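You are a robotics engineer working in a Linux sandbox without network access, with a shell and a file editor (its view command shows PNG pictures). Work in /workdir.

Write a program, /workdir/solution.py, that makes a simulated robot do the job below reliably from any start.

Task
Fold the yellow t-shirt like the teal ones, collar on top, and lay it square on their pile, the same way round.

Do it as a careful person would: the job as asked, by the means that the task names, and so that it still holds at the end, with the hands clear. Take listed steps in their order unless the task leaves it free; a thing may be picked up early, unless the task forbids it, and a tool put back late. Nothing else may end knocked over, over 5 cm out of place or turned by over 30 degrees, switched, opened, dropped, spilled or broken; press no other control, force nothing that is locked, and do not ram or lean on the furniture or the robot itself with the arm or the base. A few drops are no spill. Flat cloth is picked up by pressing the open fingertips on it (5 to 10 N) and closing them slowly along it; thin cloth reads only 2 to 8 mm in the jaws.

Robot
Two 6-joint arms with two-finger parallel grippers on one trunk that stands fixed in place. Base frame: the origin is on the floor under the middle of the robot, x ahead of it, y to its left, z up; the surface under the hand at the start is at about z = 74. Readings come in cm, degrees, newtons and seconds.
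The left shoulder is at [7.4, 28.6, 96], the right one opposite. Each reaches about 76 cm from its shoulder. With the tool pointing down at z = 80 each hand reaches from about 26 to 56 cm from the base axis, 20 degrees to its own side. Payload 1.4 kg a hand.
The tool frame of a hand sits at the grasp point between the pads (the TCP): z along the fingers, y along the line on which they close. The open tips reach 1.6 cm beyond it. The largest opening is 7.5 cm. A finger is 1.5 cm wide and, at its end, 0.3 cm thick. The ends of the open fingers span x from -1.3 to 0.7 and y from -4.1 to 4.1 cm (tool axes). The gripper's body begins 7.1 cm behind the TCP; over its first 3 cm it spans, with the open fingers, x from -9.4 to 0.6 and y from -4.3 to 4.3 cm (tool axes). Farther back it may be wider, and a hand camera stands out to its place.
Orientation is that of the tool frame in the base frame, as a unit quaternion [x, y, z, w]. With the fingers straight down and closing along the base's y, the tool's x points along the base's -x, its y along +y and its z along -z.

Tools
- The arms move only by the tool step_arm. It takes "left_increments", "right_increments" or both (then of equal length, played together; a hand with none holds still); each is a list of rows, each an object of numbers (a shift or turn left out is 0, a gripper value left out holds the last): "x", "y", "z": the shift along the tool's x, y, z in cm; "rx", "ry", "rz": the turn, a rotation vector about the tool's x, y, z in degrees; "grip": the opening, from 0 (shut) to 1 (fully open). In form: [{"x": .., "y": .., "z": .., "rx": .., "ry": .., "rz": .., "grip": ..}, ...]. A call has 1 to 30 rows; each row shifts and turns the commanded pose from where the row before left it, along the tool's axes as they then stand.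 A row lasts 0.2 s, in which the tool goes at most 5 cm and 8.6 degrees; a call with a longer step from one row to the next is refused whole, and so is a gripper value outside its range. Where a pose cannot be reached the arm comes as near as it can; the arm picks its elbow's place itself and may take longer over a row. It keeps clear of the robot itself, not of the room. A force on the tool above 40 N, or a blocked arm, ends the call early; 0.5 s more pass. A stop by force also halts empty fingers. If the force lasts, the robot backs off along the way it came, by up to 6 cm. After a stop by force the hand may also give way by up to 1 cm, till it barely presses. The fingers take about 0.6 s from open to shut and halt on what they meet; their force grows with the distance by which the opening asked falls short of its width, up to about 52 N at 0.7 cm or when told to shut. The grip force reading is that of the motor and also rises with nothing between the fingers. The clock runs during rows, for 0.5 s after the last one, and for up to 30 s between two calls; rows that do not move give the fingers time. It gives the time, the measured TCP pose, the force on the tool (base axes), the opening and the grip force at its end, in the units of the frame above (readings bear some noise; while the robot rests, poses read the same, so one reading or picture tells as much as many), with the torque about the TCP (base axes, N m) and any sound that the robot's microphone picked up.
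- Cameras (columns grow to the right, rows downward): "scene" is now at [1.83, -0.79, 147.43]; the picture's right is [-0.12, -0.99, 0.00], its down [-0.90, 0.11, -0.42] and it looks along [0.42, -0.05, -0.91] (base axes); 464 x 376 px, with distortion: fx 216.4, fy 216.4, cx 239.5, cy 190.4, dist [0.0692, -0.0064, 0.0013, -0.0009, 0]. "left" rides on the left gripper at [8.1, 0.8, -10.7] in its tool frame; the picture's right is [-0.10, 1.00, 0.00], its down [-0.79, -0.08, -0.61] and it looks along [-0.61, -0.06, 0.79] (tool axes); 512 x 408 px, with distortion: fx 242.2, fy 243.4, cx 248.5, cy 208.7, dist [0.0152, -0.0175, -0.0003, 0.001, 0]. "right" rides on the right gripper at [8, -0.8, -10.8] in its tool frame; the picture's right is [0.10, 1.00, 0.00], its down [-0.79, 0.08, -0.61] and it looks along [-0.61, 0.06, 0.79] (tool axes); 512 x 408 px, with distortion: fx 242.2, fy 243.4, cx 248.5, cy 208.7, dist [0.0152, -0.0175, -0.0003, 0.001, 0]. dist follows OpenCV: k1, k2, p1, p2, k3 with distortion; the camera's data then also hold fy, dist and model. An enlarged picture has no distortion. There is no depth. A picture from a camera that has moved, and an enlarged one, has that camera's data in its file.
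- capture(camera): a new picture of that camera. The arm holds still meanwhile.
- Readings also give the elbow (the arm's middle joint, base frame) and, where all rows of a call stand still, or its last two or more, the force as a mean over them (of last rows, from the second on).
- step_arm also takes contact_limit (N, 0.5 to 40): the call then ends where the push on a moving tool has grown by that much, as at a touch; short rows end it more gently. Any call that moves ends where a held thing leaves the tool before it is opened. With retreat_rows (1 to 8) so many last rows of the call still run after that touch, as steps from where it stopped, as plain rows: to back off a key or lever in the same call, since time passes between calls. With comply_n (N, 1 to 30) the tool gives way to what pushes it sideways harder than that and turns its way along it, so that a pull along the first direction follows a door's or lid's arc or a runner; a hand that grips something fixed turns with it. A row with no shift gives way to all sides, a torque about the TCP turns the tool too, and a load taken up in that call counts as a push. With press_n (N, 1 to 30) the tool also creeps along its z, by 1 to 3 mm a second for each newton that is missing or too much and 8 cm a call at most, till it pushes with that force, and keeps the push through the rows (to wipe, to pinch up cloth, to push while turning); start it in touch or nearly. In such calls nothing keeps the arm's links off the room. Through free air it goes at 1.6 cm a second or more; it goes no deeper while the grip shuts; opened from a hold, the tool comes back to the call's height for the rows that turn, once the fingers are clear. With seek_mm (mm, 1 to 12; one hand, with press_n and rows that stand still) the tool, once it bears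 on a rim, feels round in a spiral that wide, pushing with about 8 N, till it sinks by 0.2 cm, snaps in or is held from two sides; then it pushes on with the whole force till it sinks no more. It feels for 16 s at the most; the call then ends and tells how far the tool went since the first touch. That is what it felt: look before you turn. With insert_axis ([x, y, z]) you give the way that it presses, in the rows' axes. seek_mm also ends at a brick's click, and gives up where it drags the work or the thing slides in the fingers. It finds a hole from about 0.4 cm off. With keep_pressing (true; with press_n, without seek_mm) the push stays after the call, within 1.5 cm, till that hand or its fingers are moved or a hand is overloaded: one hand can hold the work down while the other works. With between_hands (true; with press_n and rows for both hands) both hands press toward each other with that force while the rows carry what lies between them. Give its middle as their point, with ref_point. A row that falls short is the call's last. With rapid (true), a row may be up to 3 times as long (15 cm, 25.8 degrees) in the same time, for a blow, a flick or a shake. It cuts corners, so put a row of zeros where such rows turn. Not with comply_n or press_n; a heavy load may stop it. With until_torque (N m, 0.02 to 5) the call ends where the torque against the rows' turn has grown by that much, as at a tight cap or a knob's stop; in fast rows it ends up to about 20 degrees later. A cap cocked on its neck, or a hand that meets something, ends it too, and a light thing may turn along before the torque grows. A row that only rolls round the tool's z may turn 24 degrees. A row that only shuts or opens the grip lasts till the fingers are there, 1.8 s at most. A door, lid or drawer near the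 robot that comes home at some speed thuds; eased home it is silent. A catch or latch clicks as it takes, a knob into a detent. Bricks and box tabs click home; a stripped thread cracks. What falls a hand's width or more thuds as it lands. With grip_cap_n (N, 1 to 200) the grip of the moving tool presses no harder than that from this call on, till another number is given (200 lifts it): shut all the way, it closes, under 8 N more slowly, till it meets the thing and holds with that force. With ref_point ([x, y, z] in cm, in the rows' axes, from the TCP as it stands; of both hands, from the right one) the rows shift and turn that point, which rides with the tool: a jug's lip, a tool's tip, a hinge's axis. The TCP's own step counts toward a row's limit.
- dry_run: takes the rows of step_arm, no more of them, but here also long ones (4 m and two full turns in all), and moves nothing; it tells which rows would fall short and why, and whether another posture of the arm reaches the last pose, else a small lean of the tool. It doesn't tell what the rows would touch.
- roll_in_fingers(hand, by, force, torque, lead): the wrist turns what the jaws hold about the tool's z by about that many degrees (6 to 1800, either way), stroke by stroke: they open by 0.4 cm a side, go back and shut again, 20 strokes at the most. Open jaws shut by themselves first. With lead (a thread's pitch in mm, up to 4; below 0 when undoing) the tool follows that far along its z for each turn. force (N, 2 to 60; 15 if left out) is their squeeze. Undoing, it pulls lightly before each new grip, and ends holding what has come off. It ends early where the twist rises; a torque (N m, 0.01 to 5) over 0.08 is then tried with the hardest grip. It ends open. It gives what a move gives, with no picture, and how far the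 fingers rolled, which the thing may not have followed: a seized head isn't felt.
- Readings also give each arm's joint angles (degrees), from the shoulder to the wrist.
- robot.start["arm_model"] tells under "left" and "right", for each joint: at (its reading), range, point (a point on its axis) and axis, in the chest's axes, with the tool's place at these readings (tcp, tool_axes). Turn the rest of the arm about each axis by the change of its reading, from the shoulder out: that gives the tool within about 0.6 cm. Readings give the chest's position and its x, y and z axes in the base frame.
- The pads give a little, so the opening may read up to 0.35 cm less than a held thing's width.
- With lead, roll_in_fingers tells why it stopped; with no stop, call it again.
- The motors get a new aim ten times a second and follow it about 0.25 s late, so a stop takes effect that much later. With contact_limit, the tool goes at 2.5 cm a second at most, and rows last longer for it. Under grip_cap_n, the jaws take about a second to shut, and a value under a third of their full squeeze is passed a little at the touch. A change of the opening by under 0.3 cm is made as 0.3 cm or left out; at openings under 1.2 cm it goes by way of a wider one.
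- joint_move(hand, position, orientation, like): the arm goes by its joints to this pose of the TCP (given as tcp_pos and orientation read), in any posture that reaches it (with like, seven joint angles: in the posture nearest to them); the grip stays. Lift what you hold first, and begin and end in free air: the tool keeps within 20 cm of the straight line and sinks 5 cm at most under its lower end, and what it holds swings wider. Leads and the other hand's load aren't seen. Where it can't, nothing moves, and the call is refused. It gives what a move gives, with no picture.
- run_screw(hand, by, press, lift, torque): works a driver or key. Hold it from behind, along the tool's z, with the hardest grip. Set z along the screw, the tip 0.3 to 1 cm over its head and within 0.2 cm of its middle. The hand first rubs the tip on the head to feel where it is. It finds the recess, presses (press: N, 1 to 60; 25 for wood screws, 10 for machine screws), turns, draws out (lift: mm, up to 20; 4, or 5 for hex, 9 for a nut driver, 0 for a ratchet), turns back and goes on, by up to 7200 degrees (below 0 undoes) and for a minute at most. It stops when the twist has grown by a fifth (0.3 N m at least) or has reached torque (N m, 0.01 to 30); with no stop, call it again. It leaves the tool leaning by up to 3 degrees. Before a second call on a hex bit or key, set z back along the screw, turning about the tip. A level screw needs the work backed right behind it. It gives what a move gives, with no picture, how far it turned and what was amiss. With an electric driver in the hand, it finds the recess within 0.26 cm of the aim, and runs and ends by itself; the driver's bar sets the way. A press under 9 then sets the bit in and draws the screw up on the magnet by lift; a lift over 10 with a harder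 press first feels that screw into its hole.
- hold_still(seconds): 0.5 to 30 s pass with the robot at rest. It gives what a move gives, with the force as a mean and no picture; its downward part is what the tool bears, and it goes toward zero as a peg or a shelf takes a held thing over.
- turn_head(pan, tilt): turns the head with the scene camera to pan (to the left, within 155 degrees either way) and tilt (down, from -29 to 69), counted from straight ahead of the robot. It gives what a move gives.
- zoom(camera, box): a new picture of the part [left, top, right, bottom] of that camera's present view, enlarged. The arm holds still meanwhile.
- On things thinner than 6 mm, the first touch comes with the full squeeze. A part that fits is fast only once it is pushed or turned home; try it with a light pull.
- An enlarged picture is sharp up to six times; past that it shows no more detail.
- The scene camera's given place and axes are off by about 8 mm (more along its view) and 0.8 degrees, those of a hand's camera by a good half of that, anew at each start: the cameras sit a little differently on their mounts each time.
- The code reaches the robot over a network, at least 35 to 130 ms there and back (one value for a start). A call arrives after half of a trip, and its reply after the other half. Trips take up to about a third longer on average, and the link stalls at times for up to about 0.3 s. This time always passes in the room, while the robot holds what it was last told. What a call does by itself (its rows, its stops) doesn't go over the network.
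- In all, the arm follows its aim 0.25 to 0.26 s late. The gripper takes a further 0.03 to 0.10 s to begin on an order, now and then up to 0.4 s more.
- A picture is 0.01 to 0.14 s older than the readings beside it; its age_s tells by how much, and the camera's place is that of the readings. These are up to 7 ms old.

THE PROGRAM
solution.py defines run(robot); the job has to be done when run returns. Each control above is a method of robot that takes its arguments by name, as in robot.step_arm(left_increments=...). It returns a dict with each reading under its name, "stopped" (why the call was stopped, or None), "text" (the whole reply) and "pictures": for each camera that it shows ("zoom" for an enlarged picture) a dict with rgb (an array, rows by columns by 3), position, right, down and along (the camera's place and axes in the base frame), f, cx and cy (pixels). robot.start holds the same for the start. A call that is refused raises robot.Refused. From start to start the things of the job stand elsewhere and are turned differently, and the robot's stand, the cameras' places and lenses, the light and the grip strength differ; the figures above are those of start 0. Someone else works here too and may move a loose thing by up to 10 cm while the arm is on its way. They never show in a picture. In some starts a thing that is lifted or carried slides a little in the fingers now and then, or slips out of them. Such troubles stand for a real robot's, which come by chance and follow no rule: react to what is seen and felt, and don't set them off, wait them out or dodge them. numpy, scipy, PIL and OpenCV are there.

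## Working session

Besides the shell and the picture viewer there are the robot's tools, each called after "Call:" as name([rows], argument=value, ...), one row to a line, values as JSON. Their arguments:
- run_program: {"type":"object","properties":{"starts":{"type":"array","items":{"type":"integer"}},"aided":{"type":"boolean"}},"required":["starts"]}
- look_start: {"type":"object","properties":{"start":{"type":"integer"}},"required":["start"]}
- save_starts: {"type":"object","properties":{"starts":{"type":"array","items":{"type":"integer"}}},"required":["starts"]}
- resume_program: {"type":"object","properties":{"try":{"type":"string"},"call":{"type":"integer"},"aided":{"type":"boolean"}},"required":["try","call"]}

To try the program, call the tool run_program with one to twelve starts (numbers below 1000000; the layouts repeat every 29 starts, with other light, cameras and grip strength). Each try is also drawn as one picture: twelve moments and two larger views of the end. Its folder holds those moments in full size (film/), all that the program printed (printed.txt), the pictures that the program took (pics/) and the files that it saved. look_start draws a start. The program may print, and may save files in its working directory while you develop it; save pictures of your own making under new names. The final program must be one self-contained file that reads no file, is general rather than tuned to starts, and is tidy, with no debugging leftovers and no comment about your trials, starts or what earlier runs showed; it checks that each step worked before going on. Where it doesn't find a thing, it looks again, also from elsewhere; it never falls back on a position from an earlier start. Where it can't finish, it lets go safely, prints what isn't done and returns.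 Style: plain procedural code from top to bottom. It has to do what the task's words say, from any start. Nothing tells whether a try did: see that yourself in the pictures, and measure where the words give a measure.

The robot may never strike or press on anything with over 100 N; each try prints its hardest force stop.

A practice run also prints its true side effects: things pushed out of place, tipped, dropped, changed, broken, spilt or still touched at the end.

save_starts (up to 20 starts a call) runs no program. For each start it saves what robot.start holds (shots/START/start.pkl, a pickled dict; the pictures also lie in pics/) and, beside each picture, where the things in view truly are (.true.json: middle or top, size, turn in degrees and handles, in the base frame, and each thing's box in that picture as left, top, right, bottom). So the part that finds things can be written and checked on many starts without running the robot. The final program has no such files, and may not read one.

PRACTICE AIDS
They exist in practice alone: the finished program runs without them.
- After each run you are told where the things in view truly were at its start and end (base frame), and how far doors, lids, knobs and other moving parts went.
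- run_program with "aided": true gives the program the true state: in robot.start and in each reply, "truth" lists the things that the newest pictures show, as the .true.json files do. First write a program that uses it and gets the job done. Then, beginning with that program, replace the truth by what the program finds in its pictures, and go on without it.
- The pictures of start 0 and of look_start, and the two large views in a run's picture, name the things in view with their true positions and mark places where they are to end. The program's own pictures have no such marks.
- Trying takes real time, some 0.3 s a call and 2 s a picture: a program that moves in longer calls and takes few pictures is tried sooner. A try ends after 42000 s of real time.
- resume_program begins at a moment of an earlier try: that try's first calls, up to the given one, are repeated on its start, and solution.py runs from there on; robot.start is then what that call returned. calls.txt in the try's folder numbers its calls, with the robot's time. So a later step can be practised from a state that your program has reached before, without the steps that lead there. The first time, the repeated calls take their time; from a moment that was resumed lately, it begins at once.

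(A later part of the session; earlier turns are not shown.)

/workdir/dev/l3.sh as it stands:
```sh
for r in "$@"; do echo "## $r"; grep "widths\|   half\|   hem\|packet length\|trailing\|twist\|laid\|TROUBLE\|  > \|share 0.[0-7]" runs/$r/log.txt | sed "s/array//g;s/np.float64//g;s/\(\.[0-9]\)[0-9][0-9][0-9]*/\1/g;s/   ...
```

```bash
cd /workdir && sh dev/l3.sh $(ls runs|grep ^041) 2>&1 | head -120; wc -l src/*.py
```

```text
## 041_start159
 widths [([-15.1, 7.3]), ([-15. , 7.8]), ([-14.8, 8.3]), ([-18.1, 9. ])]
 widths [([-9.2, 8.2]), ([-8.8, 8.5]), ([-8.7, 8.9]), ([-9. , 9.1])]
 half [27.2 1.8 74. ] -2.6 length 39.9 width 17.5
 hem 22.4 aside 1.3 [-7.5 9.5] [-9.0 9.3]
 packet length 19.5 width 17.9
 trailing v 23.4 turn -10.7 near -8.1 far 11.8
 trailing v 16.2 turn -1.5 near -9.1 far 10.7
 trailing v 12.7 turn 1.5 near -9.9 far 9.1
 twist 13.6 v -8.2
 laid -0.7 -1.8 -5.0 ((23.1), (14.0))
## 041_start161
 widths [([-15.1, 8.2]), ([-15. , 8.3]), ([-14.9, 8.4]), ([-17.7, 9. ])]
 widths [([-7.6, 9.3]), ([-7.8, 9.1]), ([-8., 9.]), ([-8.3, 9.2])]
 half [26.7 3.2 74. ] 1.5 length 39.3 width 17.5
 hem 20.2 aside 0.6 [-8.5 8.9] [-8.9 9.0]
 packet length 19.7 width 17.2
 trailing v 23.1 turn 7.7 near -10.6 far 9.4
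 trailing v 16.1 turn -0.0 near -9.3 far 10.0
 trailing v 11.0 turn -0.9 near -8.9 far 9.8
 twist -8.9 v -7.4
 laid 1.2 -0.9 -4.4 ((18.4), (17.5))
## 041_start164
 widths [([-15. , 7.9]), ([-15.1, 8.2]), ([-15.1, 8.4]), ([-17.8, 9.1])]
 widths [([-9.3, 7.4]), ([-9.1, 7.8]), ([-9. , 8.1]), ([-9.2, 8.3])]
 half [26.4 2. 74. ] 3.0 length 39.3 width 17.5
 hem 21.4 aside 0.2 [-9.0 8.5] [-8.8 8.9]
 packet length 19.4 width 17.7
 trailing v 22.8 turn -2.5 near -9.7 far 9.9
 trailing v 16.0 turn -1.3 near -9.8 far 9.7
 trailing v 11.5 turn 1.3 near -10.1 far 9.0
 twist 3.0 v -7.7
 laid -0.5 -2.3 -2.4 ((19.2), (18.8))
## 041_start166
 widths [([-15.2, 8.1]), ([-14.9, 8.2]), ([-14.8, 8.3]), ([-17.1, 9. ])]
 widths [([-8.2, 9.1]), ([-8.3, 9. ]), ([-8.4, 9.1]), ([-8.8, 9.1])]
 half [26. -0.7 74. ] 1.3 length 39.1 width 17.3
 hem 20.5 aside 1.0 [-8.0 9.1] [-8.9 9.1]
 packet length 19.2 width 17.6
 trailing v 23.2 turn 0.5 near -8.8 far 10.2
 trailing v 16.0 turn -1.3 near -9.0 far 9.7
 trailing v 11.9 turn 1.0 near -9.4 far 9.1
 twist -0.6 v -7.9
 laid -0.5 -1.7 -8.9 ((22.7), (17.1))
## 041_start170
 widths [([-14.6, 9.1]), ([-14.4, 8.9]), ([-14.2, 8.9]), ([-17.3, 9.2])]
 widths [([-7.4, 9.2]), ([-7.5, 9.1]), ([-7.5, 9.2]), ([-8.2, 9.1])]
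 half [24.6 -1.3 74. ] 5.2 length 39.1 width 17.2
 hem 22.5 aside 1.3 [-7.5 9.2] [-8.7 8.8]
 packet length 19.4 width 17.4
 trailing v 22.8 turn 5.5 near -10.6 far 8.8
 trailing v 15.8 turn 3.1 near -9.4 far 9.5
 trailing v 12.0 turn 0.2 near -8.6 far 9.6
 twist -10.5 v -7.9
 laid 0.7 -1.6 -4.3 ((18.7), (19.6))
## 041_start172
 widths [([-15.1, 8.2]), ([-15. , 8.3]), ([-14.9, 8.4]), ([-17.4, 9. ])]
 widths [([-9.2, 7.6]), ([-9.1, 8. ]), ([-9.1, 8.2]), ([-9., 9.])]
 half [27. -0.6 74. ] 3.9 length 39.2 width 17.4
 hem 20.4 aside 1.0 [-7.8 9.0] [-9.0 9.1]
 packet length 19.8 width 17.5
 locate right [ 0.44 1.65 -0.55 -5. -0.24 -0.49] share 0.70 123 [ 0.02 -0.25 0.04]
 trailing v 22.8 turn -0.3 near -9.5 far 10.1
 trailing v 15.3 turn 0.7 near -9.3 far 10.0
 trailing v 11.7 turn 2.1 near -9.5 far 9.9
 twist -2.8 v -7.7
 laid 0.1 -2.1 -4.3 ((19.3), (19.9))
## 041_start175
 widths [([-15.1, 8.2]), ([-15. , 8.3]), ([-15. , 8.3]), ([-17.8, 9.1])]
 widths [([-7.3, 9.2]), ([-7.7, 9. ]), ([-8.2, 9. ]), ([-9.2, 9.2])]
 half [27.8 -3.3 74. ] 11.5 length 39.0 width 17.5
 hem 20.7 aside 0.3 [-8.5 8.3] [-9.2 9.5]
 packet length 19.1 width 17.7
 trailing v 24.7 turn 2.7 near -9.8 far 9.4
 trailing v 16.8 turn -0.1 near -9.2 far 10.1
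 trailing v 12.8 turn -1.3 near -8.9 far 9.8
 twist -1.9 v -8.3
 laid 0.4 -0.1 -6.5 ((20.0), (19.3))
## 041_start181
 widths [([-15.5, 10. ]), ([-15.4, 9.3]), ([-15. , 9.1]), ([-17.4, 9.2])]
 widths [([-9.1, 9.2]), ([-9. , 8.9]), ([-8.7, 8.8]), ([-8.5, 9.1])]
 half [25. -1.3 74. ] 4.5 length 38.4 width 17.8
 hem 19.9 aside 0.6 [-9.1 9.5] [-8.8 8.9]
 packet length 18.9 width 18.5
 trailing v 23.8 turn 5.9 near -10.0 far 8.7
 trailing v 16.4 turn 0.9 near -8.7 far 9.6
 trailing v 11.8 turn -0.1 near -8.9 far 9.5
 twist -8.5 v -7.8
 laid 0.4 -1.8 -3.3 ((18.8), (18.7))
## 041_start184
 widths [([-15.1, 8.4]), ([-15.1, 8.2]), ([-14.9, 8.2]), ([-17.8, 8.3])]
 widths [([-7.4, 9.1]), ([-7.5, 9.2]), ([-7.7, 9.2]), ([-8.4, 9. ])]
 half [25.3 -2.9 74. ] 4.6 length 39.0 width 17.4
 hem 21.4 aside 1.8 [-7.0 9.9] [-8.7 8.9]
 packet length 20.0 width 17.5
 trailing v 23.3 turn -2.3 near -7.9 far 11.2
 trailing v 16.1 turn 0.2 near -8.0 far 11.0
 trailing v 11.9 turn -1.3 near -8.5 far 9.9
 twist 4.4 v -7.9
 laid 0.7 -2.3 -11.7 ((24.2), (14.0))
## 041_start187
 widths [([-15.2, 8.1]), ([-15. , 8.3]), ([-14.8, 8.3]), ([-17.8, 8.7])]
 widths [([-7.4, 9.1]), ([-7.4, 9.1]), ([-7.6, 9.1]), ([-8.2, 9.1])]
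 half [26.6 -1.4 74. ] 2.1 length 39.5 width 17.3
 hem 20.5 aside -0.0 [-8.9 8.1] [-8.6 8.8]
 packet length 19.9 width 17.1
 trailing v 22.7 turn 0.1 near -9.8 far 10.3
 trailing v 16.1 turn 3.9 near -9.6 far 9.8
 trailing v 12.2 turn 5.4 near -9.7 far 9.4
 twist -10.5 v -8.0
 laid 0.8 -4.3 5.2 ((19.3), (20.9))
TROUBLE laying it on the pile the shirt does not lie square on the pile
 laid 0.8 -4.4 5.3 ((19.3), (20.9))
TROUBLE laying it on the pile the shirt does not lie square on the pile
 laid 0.8 -4.3 5.2 ((19.3), (20.9))
TROUBLE laying it on the pile the shirt does not lie square on the pile
 laid 0.8 -4.3 5.1 ((19.3), (20.9))
TROUBLE laying it on the pile the shirt does not lie square on the pile
 laid 0.8 -4.4 5.5 ((19.3), (20.9))
TROUBLE laying it on the pile the shirt does not lie square on the pile
  108 src/a_base.py
   90 src/b_move.py
  263 src/c_see.py
   91 src/d_hand.py
   37 src/dbg.py
  309 src/e_steps.py
  898 total
```

```bash
cd /workdir && cat src/a_base.py src/dbg.py src/b_move.py src/c_see.py
```

```text
"""Fold the yellow t-shirt and lay it, collar up, on the pile of teal ones."""
import cv2
import numpy as np
from scipy import ndimage, optimize
from scipy.spatial.transform import Rotation

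HANDS = ("left", "right")
SIDE = {"left": 1, "right": -1}
SHOULDER = {hand: np.array([6.0, 30 * SIDE[hand], 96]) for hand in HANDS}
UP = np.array([0.0, 0.0, 1.0])
TABLE = 74.0
TIP = np.array([-0.3, 0.0, 1.6])  # middle of the fingertips, in the tool frame
FULL_OPENING = 7.5
CELL = 0.2
MAP_X, MAP_Y = np.meshgrid(np.arange(8, 92, CELL), np.arange(-85, 60, CELL), indexing="ij")

# Left halves of two outlines as (u toward the collar, v to the left): a spread shirt from
# the middle of its hem, and a folded one from its centre.
SPREAD = np.array([(0, 15.1), (23.3, 15.1), (21.9, 18.7), (30.1, 23.8), (36.4, 12.6), (38.2, 9), (40.2, 5), (38.7, 2)])
FOLDED = np.array([(-9.7, 3), (-9.2, 7.7), (-8.0, 8.6), (6.3, 8.6), (8.2, 6.8), (9.3, 4.5), (8.8, 2)])
SLEEVE_SPAN, HALF_WIDTH, FOLDED_LENGTH, PILE_HEIGHT = 46.6, 9.0, 19.9, 4.0
CLEAR_SPOTS = (30, -55), (17, -58), (30, -14), (40, -45)  # where the right hand waits while the head looks at the pile

state = {}


class Trouble(Exception):
    """A step did not go as planned."""


# ---------------------------------------------------------------- geometry
# A pose is (fingertip position, tool axes); a frame is (origin, heading).


def unit(heading):
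    return np.array([np.cos(np.radians(heading)), np.sin(np.radians(heading)), 0.0])


def heading_of(vector):
    return np.degrees(np.arctan2(vector[1], vector[0]))


def turn(vector):
    return Rotation.from_rotvec(np.radians(vector)).as_matrix()


def turn_between(a, b):
    return np.degrees(Rotation.from_matrix(a.T @ b).as_rotvec())


def blend(a, b, t):
    return a @ turn(turn_between(a, b) * t)


def leaning(lean, toward):
    return turn(lean * unit(toward - 90))


def tool(yaw, lean=0, toward=0):
    """Tool axes: fingers down, turned by yaw, then pointed by lean toward a heading."""
    return leaning(lean, toward) @ turn(yaw * UP) @ np.diag([-1.0, 1.0, -1.0])


def place(frame, u, v, height=0.0):
    """The point u along and v to the left in a frame, so high over the table."""
    origin, heading = frame
    return np.array([origin[0], origin[1], TABLE + height]) + u * unit(heading) + v * unit(heading + 90)


def local(frame, points):
    origin, heading = frame
    return (np.asarray(points)[..., :2] - origin[:2]) @ np.array([unit(heading)[:2], unit(heading + 90)[:2]]).T


def joints(hand, pose):
    """The arm's joint angles at a pose, and the length by which it could stretch further."""
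    tip, axes = pose
    side = SIDE[hand]
    wrist = tip - axes @ (TIP + [4.41, 0, 16.64]) - SHOULDER[hand]
    azimuth = heading_of(wrist)
    out, across, fingers = unit(azimuth), unit(azimuth + 90), axes[:, 2]
    link = fingers - across * (fingers @ across)
    link /= np.linalg.norm(link)
    ahead, above = (wrist - 7.39 * link) @ out - 2, (wrist - 7.39 * link)[2]
    span, upper, fore = np.hypot(ahead, above), 26.4, 25.22
    a = np.degrees(np.arccos(np.clip((upper**2 + span**2 - fore**2) / (2 * upper * span), -1, 1)))
    b = np.degrees(np.arccos(np.clip((fore**2 + span**2 - upper**2) / (2 * fore * span), -1, 1)))
    shoulder, elbow = 90 - heading_of((ahead, above)) - a, 13.75 + a + b
    pitch = 180 - heading_of((-link[2], link @ out)) - shoulder - elbow
    swing = 90 + side * np.degrees(np.arcsin(fingers @ across))
    front = np.cross(link, across)
    roll = side * heading_of((-axes[:, 0] @ front, axes[:, 0] @ np.cross(fingers, front)))
    return np.array([-side * azimuth, shoulder, elbow, pitch, swing, roll]), upper + fore - span


def in_reach(hand, pose):
    angles, slack = joints(hand, pose)
    return slack > 1.0 and angles[2] < 170 and abs(angles[3]) < 85 and abs(angles[4] - 90) < 84


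def within_reach(hand, tip, axes):
    """The pose, with its fingers pointed away from the shoulder and rolled as far as it takes to reach it."""
    outward = heading_of(tip - SHOULDER[hand])
    poses = ((tip, leaning(lean, outward) @ axes) for lean in range(60))
    tip, axes = next((pose for pose in poses if in_reach(hand, pose)), (tip, axes))
    roll = joints(hand, (tip, axes))[0][5]
    return tip, axes @ turn(SIDE[hand] * (roll - np.clip(roll, -115, 115)) * UP)


import time, pickle, sys, traceback  #DBG
np.set_printoptions(suppress=True)
T0 = time.time()
def note(*a):
    with open('log.txt', 'a') as f: print(*a, file=f)
def keep(name, **k):
    state['n'] = state.get('n', 0) + 1
    pickle.dump(k, open('k%02d_%s.pkl' % (state['n'], name), 'wb'))
def log(part):
    r = state['reading']; tag = sys._getframe(2).f_code.co_name
    for h, path in part.items():
        p, R = measured(h)
        note('%5.0f %5.1f' % (time.time() - T0, r['clock']), tag, h[0], p.round(2), 'err', (p - path[-1][0]).round(2), '%.1fdeg' % np.linalg.norm(turn_between(R, path[-1][1])), 'F', r[h + '_wrist_force'], 'gap', r[h + '_finger_gap'], r[h + '_finger_force'], r['stopped'] or '')
    for l in r['text'].split('\n'):
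        if not l.startswith(('clock', 'left', 'right', 'chest', 'head')): note('     >', l)
def truth():
    for t in state['reading'].get('truth', []):
        note('   truth', {k: v for k, v in t.items() if k in ('centre', 'top_z', 'own_corners', 'neck', 'yaw', 'size', 'turn')})
def cap(*cs):
    for c in cs: state['robot'].capture(camera=c)
RESUME = None
STOP = 9
def checkpoint(number):
    small = {k: state[k] for k in state if k not in ('robot', 'reading', 'aim', 'scene', 'hidden', 'n')}
    c = state['reading']['clock']
    note('== step %d at %.1f' % (number, c))
    import zlib
    open('state_%05.1f_%d.z' % (c, number), 'wb').write(zlib.compress(pickle.dumps((number, small))))
def skipped(number):
    if number >= STOP: return True
    if RESUME is None: return False
    import zlib, base64
    first, small = pickle.loads(zlib.decompress(base64.b64decode(RESUME)))
    if number == first: state.update(small)
    return number < first


# ------------------------------------------------------------------ motion


def reading(hand, name):
    return state["reading"][f"{hand}_{name}"]


def measured(hand):
    axes = Rotation.from_quat(reading(hand, "orientation")).as_matrix()
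    return np.array(reading(hand, "tcp_pos")) + axes @ TIP, axes


def rows_along(hand, path):
    """Rows for step_arm through (tip, axes) or (tip, axes, opening), from the hand's present aim."""
    rows, (tip, axes) = [], state["aim"][hand]
    for next_tip, next_axes, *opening in path:
        shift = axes.T @ (next_tip - next_axes @ TIP - tip + axes @ TIP)
        row = dict(zip(("x", "y", "z", "rx", "ry", "rz"), map(float, [*shift, *turn_between(axes, next_axes)])))
        if opening:
            row["grip"] = float(opening[0]) / FULL_OPENING
        rows.append(row)
        tip, axes = next_tip, next_axes
    return rows


def play(paths, leeway=1, **options):
    """Run the hands' paths together; raise Trouble where they are stopped or fall short."""
    for first in range(0, len(next(iter(paths.values()))), 30):
        part = {hand: path[first:first + 30] for hand, path in paths.items()}
        rows = {f"{hand}_increments": rows_along(hand, path) for hand, path in part.items()}
        state["reading"] = state["robot"].step_arm(**rows, **options)
        fault = state["reading"]["stopped"]
        log(part)  #DBG
        for hand, path in part.items():
            (tip, axes), (true_tip, true_axes) = path[-1][:2], measured(hand)
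            if "press_n" in options:
                sunk = (true_tip - tip) @ axes[:, 2] + max(0.0, reading(hand, "wrist_force")[2]) / 14
                tip = tip + sunk * axes[:, 2]
            lag = max(np.linalg.norm(tip - true_tip) / 2.5, np.linalg.norm(turn_between(axes, true_axes)) / 5)
            if lag > (2 if "press_n" in options else leeway):
                fault = fault or f"the {hand} hand fell short of its aim"
            if "press_n" not in options and (tip[2] > TABLE + 3.5 or lag > 1):
                trust = 1.0 if lag > 0.35 else 0.5
                tip, axes = tip + trust * (true_tip - tip), blend(axes, true_axes, trust)
            state["aim"][hand] = tip, axes
        if fault:
            state["aim"].update({hand: measured(hand) for hand in part})
            raise Trouble(fault)


def fractions(count):
    return np.arange(1, count + 1) / count


def line(start, end, count, *opening):
    return [(start[0] + (end[0] - start[0]) * t, blend(start[1], end[1], t), *opening) for t in fractions(count)]


def route(stops, *opening, step=4.6):
    """Straight paths from the present aims through stops, each a pose for every moving hand."""
    paths, last = {hand: [] for hand in stops[0]}, state["aim"]
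    for stop in stops:
        stop, count = {hand: within_reach(hand, *pose) for hand, pose in stop.items()}, 1
        for hand, (tip, axes) in stop.items():
            angle = np.linalg.norm(turn_between(last[hand][1], axes))
            count = max(count, int(np.ceil(max(np.linalg.norm(tip - last[hand][0]) / step, angle / 8.3))))
        for hand in stop:
            paths[hand] += line(last[hand], stop[hand], count, *opening)
        last = stop
    return paths


def shifted(poses, shift):
    return {hand: (pose[0] + shift, pose[1]) for hand, pose in poses.items()}


def aims(hands=HANDS):
    return {hand: state["aim"][hand] for hand in hands}


def park(right=(33, -29)):
    """Lift the hands and take them out of the head camera's view of the work."""
    lifted, aside = {}, {}
    for hand, spot in zip(HANDS, ((33, 33), right)):
        (tip, axes), spot = state["aim"][hand], np.array([*spot, TABLE + 17])
        if np.linalg.norm(tip - spot) > 2:
            lifted[hand], aside[hand] = (tip + max(0.0, TABLE + 11 - tip[2]) * UP, axes), (spot, tool(0))
    if aside:
        play(route([lifted, aside]))

# ------------------------------------------------------------------ vision
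# The head camera's pictures are laid out as maps of the table. Each hand camera then
# tells where its fingertips are on that map, which takes out the errors of both.


def project(picture, points):
    rays = np.asarray(points, float) - picture["position"]
    depth = np.maximum(rays @ picture["along"], 1e-3)
    x, y = rays @ picture["right"] / depth, rays @ picture["down"] / depth
    k1, k2, p1, p2, k3 = picture.get("dist", np.zeros(5))
    r2 = np.minimum(x * x + y * y, 3)
    radial = 1 + r2 * (k1 + r2 * (k2 + r2 * k3))
    x, y = x * radial + 2 * p1 * x * y + p2 * (r2 + 2 * x * x), y * radial + p1 * (r2 + 2 * y * y) + 2 * p2 * x * y
    return np.stack([picture["cx"] + picture["f"] * x, picture["cy"] + picture.get("fy", picture["f"]) * y], -1)


def rays_of(picture, pixels):
    lens = np.array([[picture["f"], 0, picture["cx"]], [0, picture.get("fy", picture["f"]), picture["cy"]], [0, 0, 1]])
    dist = np.array(picture.get("dist", np.zeros(5)))
    flat = cv2.undistortPoints(np.array(pixels, float).reshape(-1, 1, 2), lens, dist).reshape(-1, 2)
    return flat[:, :1] * picture["right"] + flat[:, 1:] * picture["down"] + picture["along"]


def colours(picture):
    """Masks of the yellow and teal cloth and of the pale table, whatever the colour of the light."""
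    red, green, blue = np.log(cv2.GaussianBlur(picture["rgb"], (0, 0), 0.8) + 8.0).transpose(2, 0, 1)
    greenness, warmth, bright = green - red, green - blue, red > np.log(100)
    plain = bright & (np.abs(greenness + 0.1) < 0.22) & (warmth < 0.35)
    cast = (np.median(greenness[plain]), np.median(warmth[plain])) if plain.sum() > 2000 else (-0.13, 0.17)
    greenness, warmth = greenness - cast[0], warmth - cast[1]
    teal = (greenness > 0.27) & (green > np.log(30))
    yellow = (warmth > 0.37) & (warmth + greenness > 0.2) & (red > np.log(45)) & ~teal
    return {"yellow": yellow, "teal": teal, "pale": bright & ~yellow & ~teal}


def on_map(picture, mask, height):
    pixels = project(picture, np.stack([MAP_X, MAP_Y, np.full_like(MAP_X, TABLE + height)], -1)).astype("f4")
    return cv2.remap(mask.astype("f4"), pixels[..., 0], pixels[..., 1], cv2.INTER_LINEAR) > 0.5


def largest(mask):
    labels, count = ndimage.label(ndimage.binary_opening(mask, iterations=2))
    return ndimage.binary_fill_holes(labels == 1 + np.argmax(np.bincount(labels.ravel(), minlength=2)[1:]))


def cells(mask):
    return np.c_[MAP_X[mask], MAP_Y[mask]]


def distance_field(mask):
    outside, inside = (cv2.distanceTransform(m.astype("u1"), cv2.DIST_L2, cv2.DIST_MASK_PRECISE) for m in (~mask, mask))
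    return np.where(mask, 0.5 - inside, outside - 0.5).astype(float) * CELL


def sample(grid, points):
    index = [(points[..., 0] - MAP_X[0, 0]) / CELL, (points[..., 1] - MAP_Y[0, 0]) / CELL]
    return ndimage.map_coordinates(grid, index, order=1, mode="nearest")


def zoom_on(centre, half):
    scene = state["scene"]
    corners = project(scene, [[centre[0] + a, centre[1] + b, TABLE + 1] for a in (-half, half) for b in (-half, half)])
    size = scene["rgb"].shape[1::-1]
    box = [*np.clip(corners.min(0), 0, size), *np.clip(corners.max(0), 0, size)]
    picture = state["robot"].zoom(camera="scene", box=[int(edge) for edge in box])["pictures"]["zoom"]
    return {**picture, "position": picture["position"] + state["head_error"] * UP}


def footprint(picture, colour, heights):
    """Where on the map the picture shows that colour at all of these heights; notes what the robot hides."""
    masks = colours(picture)
    dark = ndimage.binary_opening(~np.any(list(masks.values()), axis=0), iterations=8)
    state["hidden"] = ndimage.binary_dilation(on_map(picture, dark, heights[0]) | on_map(picture, dark, heights[-1]), iterations=4)
    return largest(np.all([on_map(picture, masks[colour], height) for height in heights], axis=0))


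def find(colour, heights=(0.4,)):
    """Footprint of the cloth of that colour, from a wide picture and then a close one."""
    for pan in (None, 20, -45, -15):
        if pan is not None:
            state["robot"].turn_head(pan=pan, tilt=65)
        state["scene"] = state["robot"].capture(camera="scene")["pictures"]["scene"]
        points = cells(footprint(state["scene"], colour, heights))
        if len(points) > 1500:
            low, high = points.min(0), points.max(0)
            return footprint(zoom_on((low + high) / 2, max(high - low) / 2 + 5), colour, heights)
    raise Trouble(f"no {colour} shirt is in view")


def extent(points, axis, low, high):
    """The ends, along one axis, of the points that lie between low and high on the other."""
    band = points[(points[:, 1 - axis] > min(low, high)) & (points[:, 1 - axis] < max(low, high)), axis]
    if len(band) < 20:
        raise Trouble("the cloth is not where its outline should be")
    return np.percentile(band, [0.5, 99.5]) + [-0.15, 0.15]


def edge_near(mask, point, inward):
    """Where the line through a point, followed inward, first meets the shape."""
    points = point + np.arange(-6, 6, 0.05)[:, None] * inward
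    inside = sample(mask.astype(float), points) > 0.5
    if inside[0] or not inside.any():
        raise Trouble("the edge of the cloth is not where it should be")
    return points[np.argmax(inside)]


def square_frame(mask, heading):
    """Frame (middle of the near edge, heading), length and width of a roughly oblong shape."""
    points = cells(mask)
    if len(points) < 1000:
        raise Trouble("the cloth is not in view")
    frame = points.mean(0), heading
    for _ in range(4):
        inside = local(frame, points)
        near, far = extent(inside, 0, -7, 7)
        along = np.linspace(near + 3.5, far - 5, 10)
        edges = np.array([extent(inside, 1, u - 0.5, u + 0.5) for u in along])
        slope, middle = np.polyfit(along, edges.mean(1), 1)
        frame = place(frame, 0, middle), frame[1] + np.degrees(np.arctan(slope))
    return (place(frame, near, 0), frame[1]), far - near, np.median(edges[:, 1] - edges[:, 0])


def outline(half, left=np.inf, right=np.inf):
    """A whole outline from its left half, cut off so far to either side."""
    return np.clip(np.vstack([half, half[::-1] * [1, -1]]), [-np.inf, -right], [np.inf, left])


def filled(corners):
    pixels = np.round((corners - [MAP_X[0, 0], MAP_Y[0, 0]]) / CELL).astype("i4")
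    return cv2.fillPoly(np.zeros(MAP_X.shape, "u1"), [pixels[:, ::-1].copy()], 1) > 0


def fit_outline(mask, corners, headings, origin=None):
    """Lay an outline on a shape that may be partly hidden.

    Gives its frame, the share of the outline that is seen and how far the shape sticks out of it."""
    if mask.sum() < 1500:
        raise Trouble("the cloth is not in view")
    anchor = np.array([35.0, 0.0])
    shape = filled(corners + anchor)
    field, middle = distance_field(shape), cells(shape).mean(0) - anchor
    rim = cells(mask & ~ndimage.binary_erosion(mask))[::3]
    weight = 1 - 0.8 * sample(state["hidden"].astype(float), rim)

    def beyond(guess):
        return sample(field, local((guess[:2], guess[2]), rim) + anchor) + CELL / 2

    def misfit(guess, scale):
        off = beyond(guess)
        scale = np.where(off > 0, 2 * scale, scale)
        return np.where(off > 0, 1, weight) * off / np.sqrt(1 + (off / scale) ** 2)

    fits = []
    for heading in headings:
        guess = [*(place((cells(mask).mean(0), heading), *-middle) if origin is None else origin)[:2], heading]
        for scale in (4, 1.5, 0.6) if origin is None else (1.5, 0.6):
            fit = optimize.least_squares(misfit, guess, args=(scale,), x_scale=[1, 1, 3], max_nfev=25)
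            guess = fit.x
        fits.append(fit)
    best = min(fits, key=lambda fit: fit.cost).x
    frame = place((best, 0), 0, 0), best[2]
    edge = np.array([place(frame, u, v) for u, v in cells(shape & ~ndimage.binary_erosion(shape))[::3] - anchor])
    return frame, np.mean(np.abs(sample(distance_field(mask), edge)) < 1.2), np.percentile(beyond(best), 99)


def was_moved(picture, colour, mask, height):
    """Whether the picture shows cloth of that colour beside its known footprint."""
    shown = ndimage.binary_opening(on_map(picture, colours(picture)[colour], height) & ~state["hidden"], iterations=2)
    beside = distance_field(mask)
    return np.sum(shown & (beside > (3 if colour == "teal" else 1.5)) & (beside < 11.5)) * CELL**2 > 6


def find_pile():
    """Frame of the pile; the right arm moves on while it hides too much of it."""
    for spot in dict.fromkeys([state["clear"], *CLEAR_SPOTS]):
        park(right=spot)
        try:
            mask = find("teal", (1.5, 3.0))
            frame, seen, excess = fit_outline(mask, outline(FOLDED), (-25, 0, 25))
        except Trouble:
            continue
        note("   pile", frame[0].round(1), "%.1f seen %.2f excess %.1f" % (frame[1], seen, excess))  #DBG
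        if seen > 0.6 and excess < 2:
            whole = filled(np.array([place(frame, u, v)[:2] for u, v in outline(FOLDED)]))
            state.update(pile=mask | whole, clear=spot)
            return frame
    raise Trouble("the pile is not in view")


def mount_error(picture, pose, gap):
    """How far a hand camera sits from its given place (tool axes), from where it shows the fingertips."""
    tip, axes = pose
    bright = np.log(cv2.GaussianBlur(picture["rgb"][..., 0].astype("f4"), (0, 0), 0.8) + 10)
    bright += 0.4 * colours(picture)["yellow"].astype("f4")
    score, kernel, fade = 0, np.ones((7, 7), "u1"), np.exp(-np.arange(41) / 14)[:, None]
    for s in (-1, 1):
        wedge = np.zeros((41, 61), "u1")
        cv2.fillPoly(wedge, [np.array([[30 + s * a, b] for a, b in ((-2, 10), (-5, 22), (-4, 40), (20, 40), (2, 10))])], 1)
        outer, inner = (cv2.dilate(wedge, kernel) - wedge) * fade, (wedge - cv2.erode(wedge, kernel)) * fade
        u, v = project(picture, tip + axes @ [0.9, s * (gap / 2 + 0.15), 0])
        patch = cv2.getRectSubPix(bright, (111, 91), (u, v + 10))
        match = cv2.matchTemplate(patch, (outer / outer.sum() - inner / inner.sum()).astype("f4"), cv2.TM_CCORR)
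        score = score + ndimage.maximum_filter(match, 3)
    down, right = np.array(np.unravel_index(np.argmax(cv2.GaussianBlur(score, (0, 0), 1.5)), score.shape)) - 25
    depth = (tip - picture["position"]) @ picture["along"]
    return -axes.T @ (right * np.array(picture["right"]) + down * np.array(picture["down"])) * depth / picture["f"]


def rim_pixels(picture, pose, gap):
    """Pixels of a hand camera's picture where the yellow cloth borders on the table."""
    tip, axes = pose
    masks = colours(picture)
    labels, _ = ndimage.label(ndimage.binary_opening(masks["yellow"], iterations=2))
    cloth = ndimage.binary_fill_holes((np.bincount(labels.ravel()) > 1500)[labels] & (labels > 0))
    table = ndimage.binary_dilation(ndimage.binary_opening(masks["pale"], iterations=3), iterations=5)
    rim = (cloth & ~ndimage.binary_erosion(cloth, border_value=1) & table).astype("u1")
    finger = np.array([[1.3, -0.4, 0.3], [1.3, 0.7, 0.3], [-0.7, -0.4, 0.3], [-4.7, -0.4, -6.6], [0.3, -0.5, -6.6], [0.3, 4, -6.6], [-4.7, 4, -6.6]])
    for s in (-1, 1):
        corners = project(picture, tip + (finger + [0, gap / 2, 0]) * [1, s, 1] @ axes.T)
        cv2.fillConvexPoly(rim, cv2.convexHull(corners.astype("i4")), 0)
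    rim[int(project(picture, tip - 6.1 * axes[:, 2])[1]):] = 0
    return np.argwhere(rim)[::3, ::-1]


def locate_hand(hand, mask, height):
    """Update the offset between a hand's readings and the map, by laying its camera's view on the map."""
    picture = dict(state["robot"].capture(camera=hand)["pictures"][hand])
    (tip, axes), gap = measured(hand), reading(hand, "finger_gap")
    state["mounts"][hand].append(mount_error(picture, (tip, axes), gap))
    picture["position"] = picture["position"] + axes @ np.median(state["mounts"][hand], axis=0)
    pixels = rim_pixels(picture, (tip, axes), gap)
    if len(pixels) < 30:
        return
    field = distance_field(mask)

    def hits(error, rays):
        tilt = turn(error[3:])
        eye, rays = tip + error[:3] + tilt @ (picture["position"] - tip), rays @ tilt.T
        return eye + rays * (TABLE + height - eye[2]) / np.minimum(rays[:, 2:], -0.05)

    rays = rays_of(picture, pixels)
    reach = np.linalg.norm((hits(np.zeros(6), rays) - tip)[:, :2], axis=1)
    rays, noise = rays[reach < 28], 0.15 + 0.015 * reach[reach < 28]
    if len(rays) < 30:
        return
    expected, spread = np.r_[state["offset"][hand], 0, 0, 0], np.array([1.2, 1.2, 0.4, 2.5, 2.5, 3])

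    def misfit(error, scale):
        off = sample(field, hits(error, rays)) / noise / scale
        return np.r_[0.5 * scale * np.sign(off) * np.sqrt(np.log1p(off**2)), (error - expected) / spread * max(1, scale / 2)]

    error = expected
    for scale in (8, 3, 1.5):
        error = optimize.least_squares(misfit, error, args=(scale,), x_scale=spread, max_nfev=20).x
    share = np.mean(np.abs(sample(field, hits(error, rays))) < 2 * noise)
    note("   locate", hand, error.round(2), "share %.2f" % share, len(rays), state["mounts"][hand][-1].round(2))  #DBG
    keep("loc", picture=picture, tip=tip, axes=axes, gap=gap, mask=mask, height=height, error=error, expected=expected, hand=hand)  #DBG
    if share > 0.7 and np.abs((error - expected) / spread).max() < 3.2:
        state["offset"][hand] = np.array([error[0], error[1], 0.0])
```

```bash
cd /workdir && cat src/d_hand.py
```

```text
# ---------------------------------------------------------- handling cloth


def on_readings(poses):
    """Poses on the map as the hands have to read them."""
    return {hand: within_reach(hand, tip - state["offset"][hand], axes) for hand, (tip, axes) in poses.items()}


def tip_on_map(hand):
    return measured(hand)[0] + state["offset"][hand]


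def press_on(mask, spots, opening, force, height=0.4):
    """Hover over spots on the cloth, see that it still lies there, and press the fingertips on it."""
    play(route([on_readings(shifted(spots, rise * UP)) for rise in (8, 4.5)], opening))
    if was_moved(zoom_on(cells(mask).mean(0), 30), "yellow", mask, height):
        raise Trouble("the shirt was moved")
    for hand in spots:
        locate_hand(hand, mask, height)
    down = on_readings({hand: (tip + (0.3 + abs(axes[2, 0])) * UP, axes) for hand, (tip, axes) in spots.items()})
    play(route([shifted(down, 2 * UP), down], step=1.5))
    for _ in range(3):
        before = {hand: measured(hand)[0][2] for hand in spots}
        play({hand: [pose] * 3 for hand, pose in aims(spots).items()}, press_n=force)
        if all(reading(hand, "wrist_force")[2] > 0.6 * force or before[hand] - measured(hand)[0][2] < 0.1 for hand in spots):
            cap(*spots)  #DBG
            return
    raise Trouble("the fingertips did not meet the cloth")


def slide(hands, frame, goal, force=2.5):
    """Take the cloth under the fingertips along the table from one frame to another.

    Fingers that come toward the shoulder tip that way, so that the soft wrist does not trail."""
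    def pose(hand, t):
        tip, axes = state["aim"][hand]
        pivot, rotation = frame[0] - state["offset"][hand], turn((goal[1] - frame[1]) * t * UP)
        moved = pivot + (goal[0] - frame[0]) * t + rotation @ (tip - pivot) + 0.25 * UP
        inward = np.linalg.norm(tip - SHOULDER[hand]) - np.linalg.norm(moved - SHOULDER[hand])
        return within_reach(hand, moved, rotation @ axes @ turn([0, np.clip(1.8 * inward, 0, 16), 0]))

    travel = max(np.linalg.norm(pose(hand, 1)[0] - pose(hand, 0)[0]) for hand in hands)
    steps = fractions(int(max(abs(goal[1] - frame[1]) / 6.5, travel / 1.2)) + 2) * (1 + 0.3 / max(travel, 3))
    play({hand: [pose(hand, t) for t in steps] for hand in hands}, press_n=force)
    cap(*hands)  #DBG
    play(route([{hand: (tip + [0, SIDE[hand], 4.5], axes) for hand, (tip, axes) in aims(hands).items()}], step=3))


def pinch(mask, grips, opening, bite, **options):
    """Pinch up the cloth; each grip is a point on its edge, the way inward and the tool's axes."""
    spots = {hand: (edge + inward * (bite - opening / 2), axes) for hand, (edge, inward, axes) in grips.items()}
    press_on(mask, spots, opening, 7, **options)
    gaps = [*(opening + (1 - opening) * fractions(int((opening - 1) / 0.7))), 0.0]
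    play({hand: [(tip + grips[hand][1] * (opening - gap) / 2, axes, gap) for gap in gaps]
          for hand, (tip, axes) in aims(grips).items()}, press_n=7)
    cap(*grips)  #DBG
    check_hold(grips)


def check_hold(hands):
    for hand in hands:
        if reading(hand, "finger_gap") < 0.08:
            raise Trouble(f"the {hand} hand holds no cloth")


def carry(paths):
    """Run paths with cloth in the fingers, and see that it is still there."""
    play(paths, leeway=3)
    check_hold(paths)


def stroke_off(poses, onward, opening, sweep):
    """Open the fingers and stroke the held edge flat; sweep lists how far onward and up they go."""
    play({hand: [(*within_reach(hand, tip + ahead * onward + rise * UP, axes), opening) for ahead, rise in sweep]
          for hand, (tip, axes) in poses.items()})


def clear_of_pile(frame, points, margin, most):
    """The frame, moved to the left until these points of it keep their distance from the pile."""
    field = distance_field(state["pile"])
    for shift in np.arange(0, most + 0.1, 0.5):
        moved = frame[0] + [0, shift, 0], frame[1]
        if sample(field, np.array([place(moved, u, v) for u, v in points])).min() > margin:
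            break
    return moved


def ahead_of_robot(x):
    return np.array([x, 0, TABLE]) + np.mean(list(state["offset"].values()), axis=0)
```

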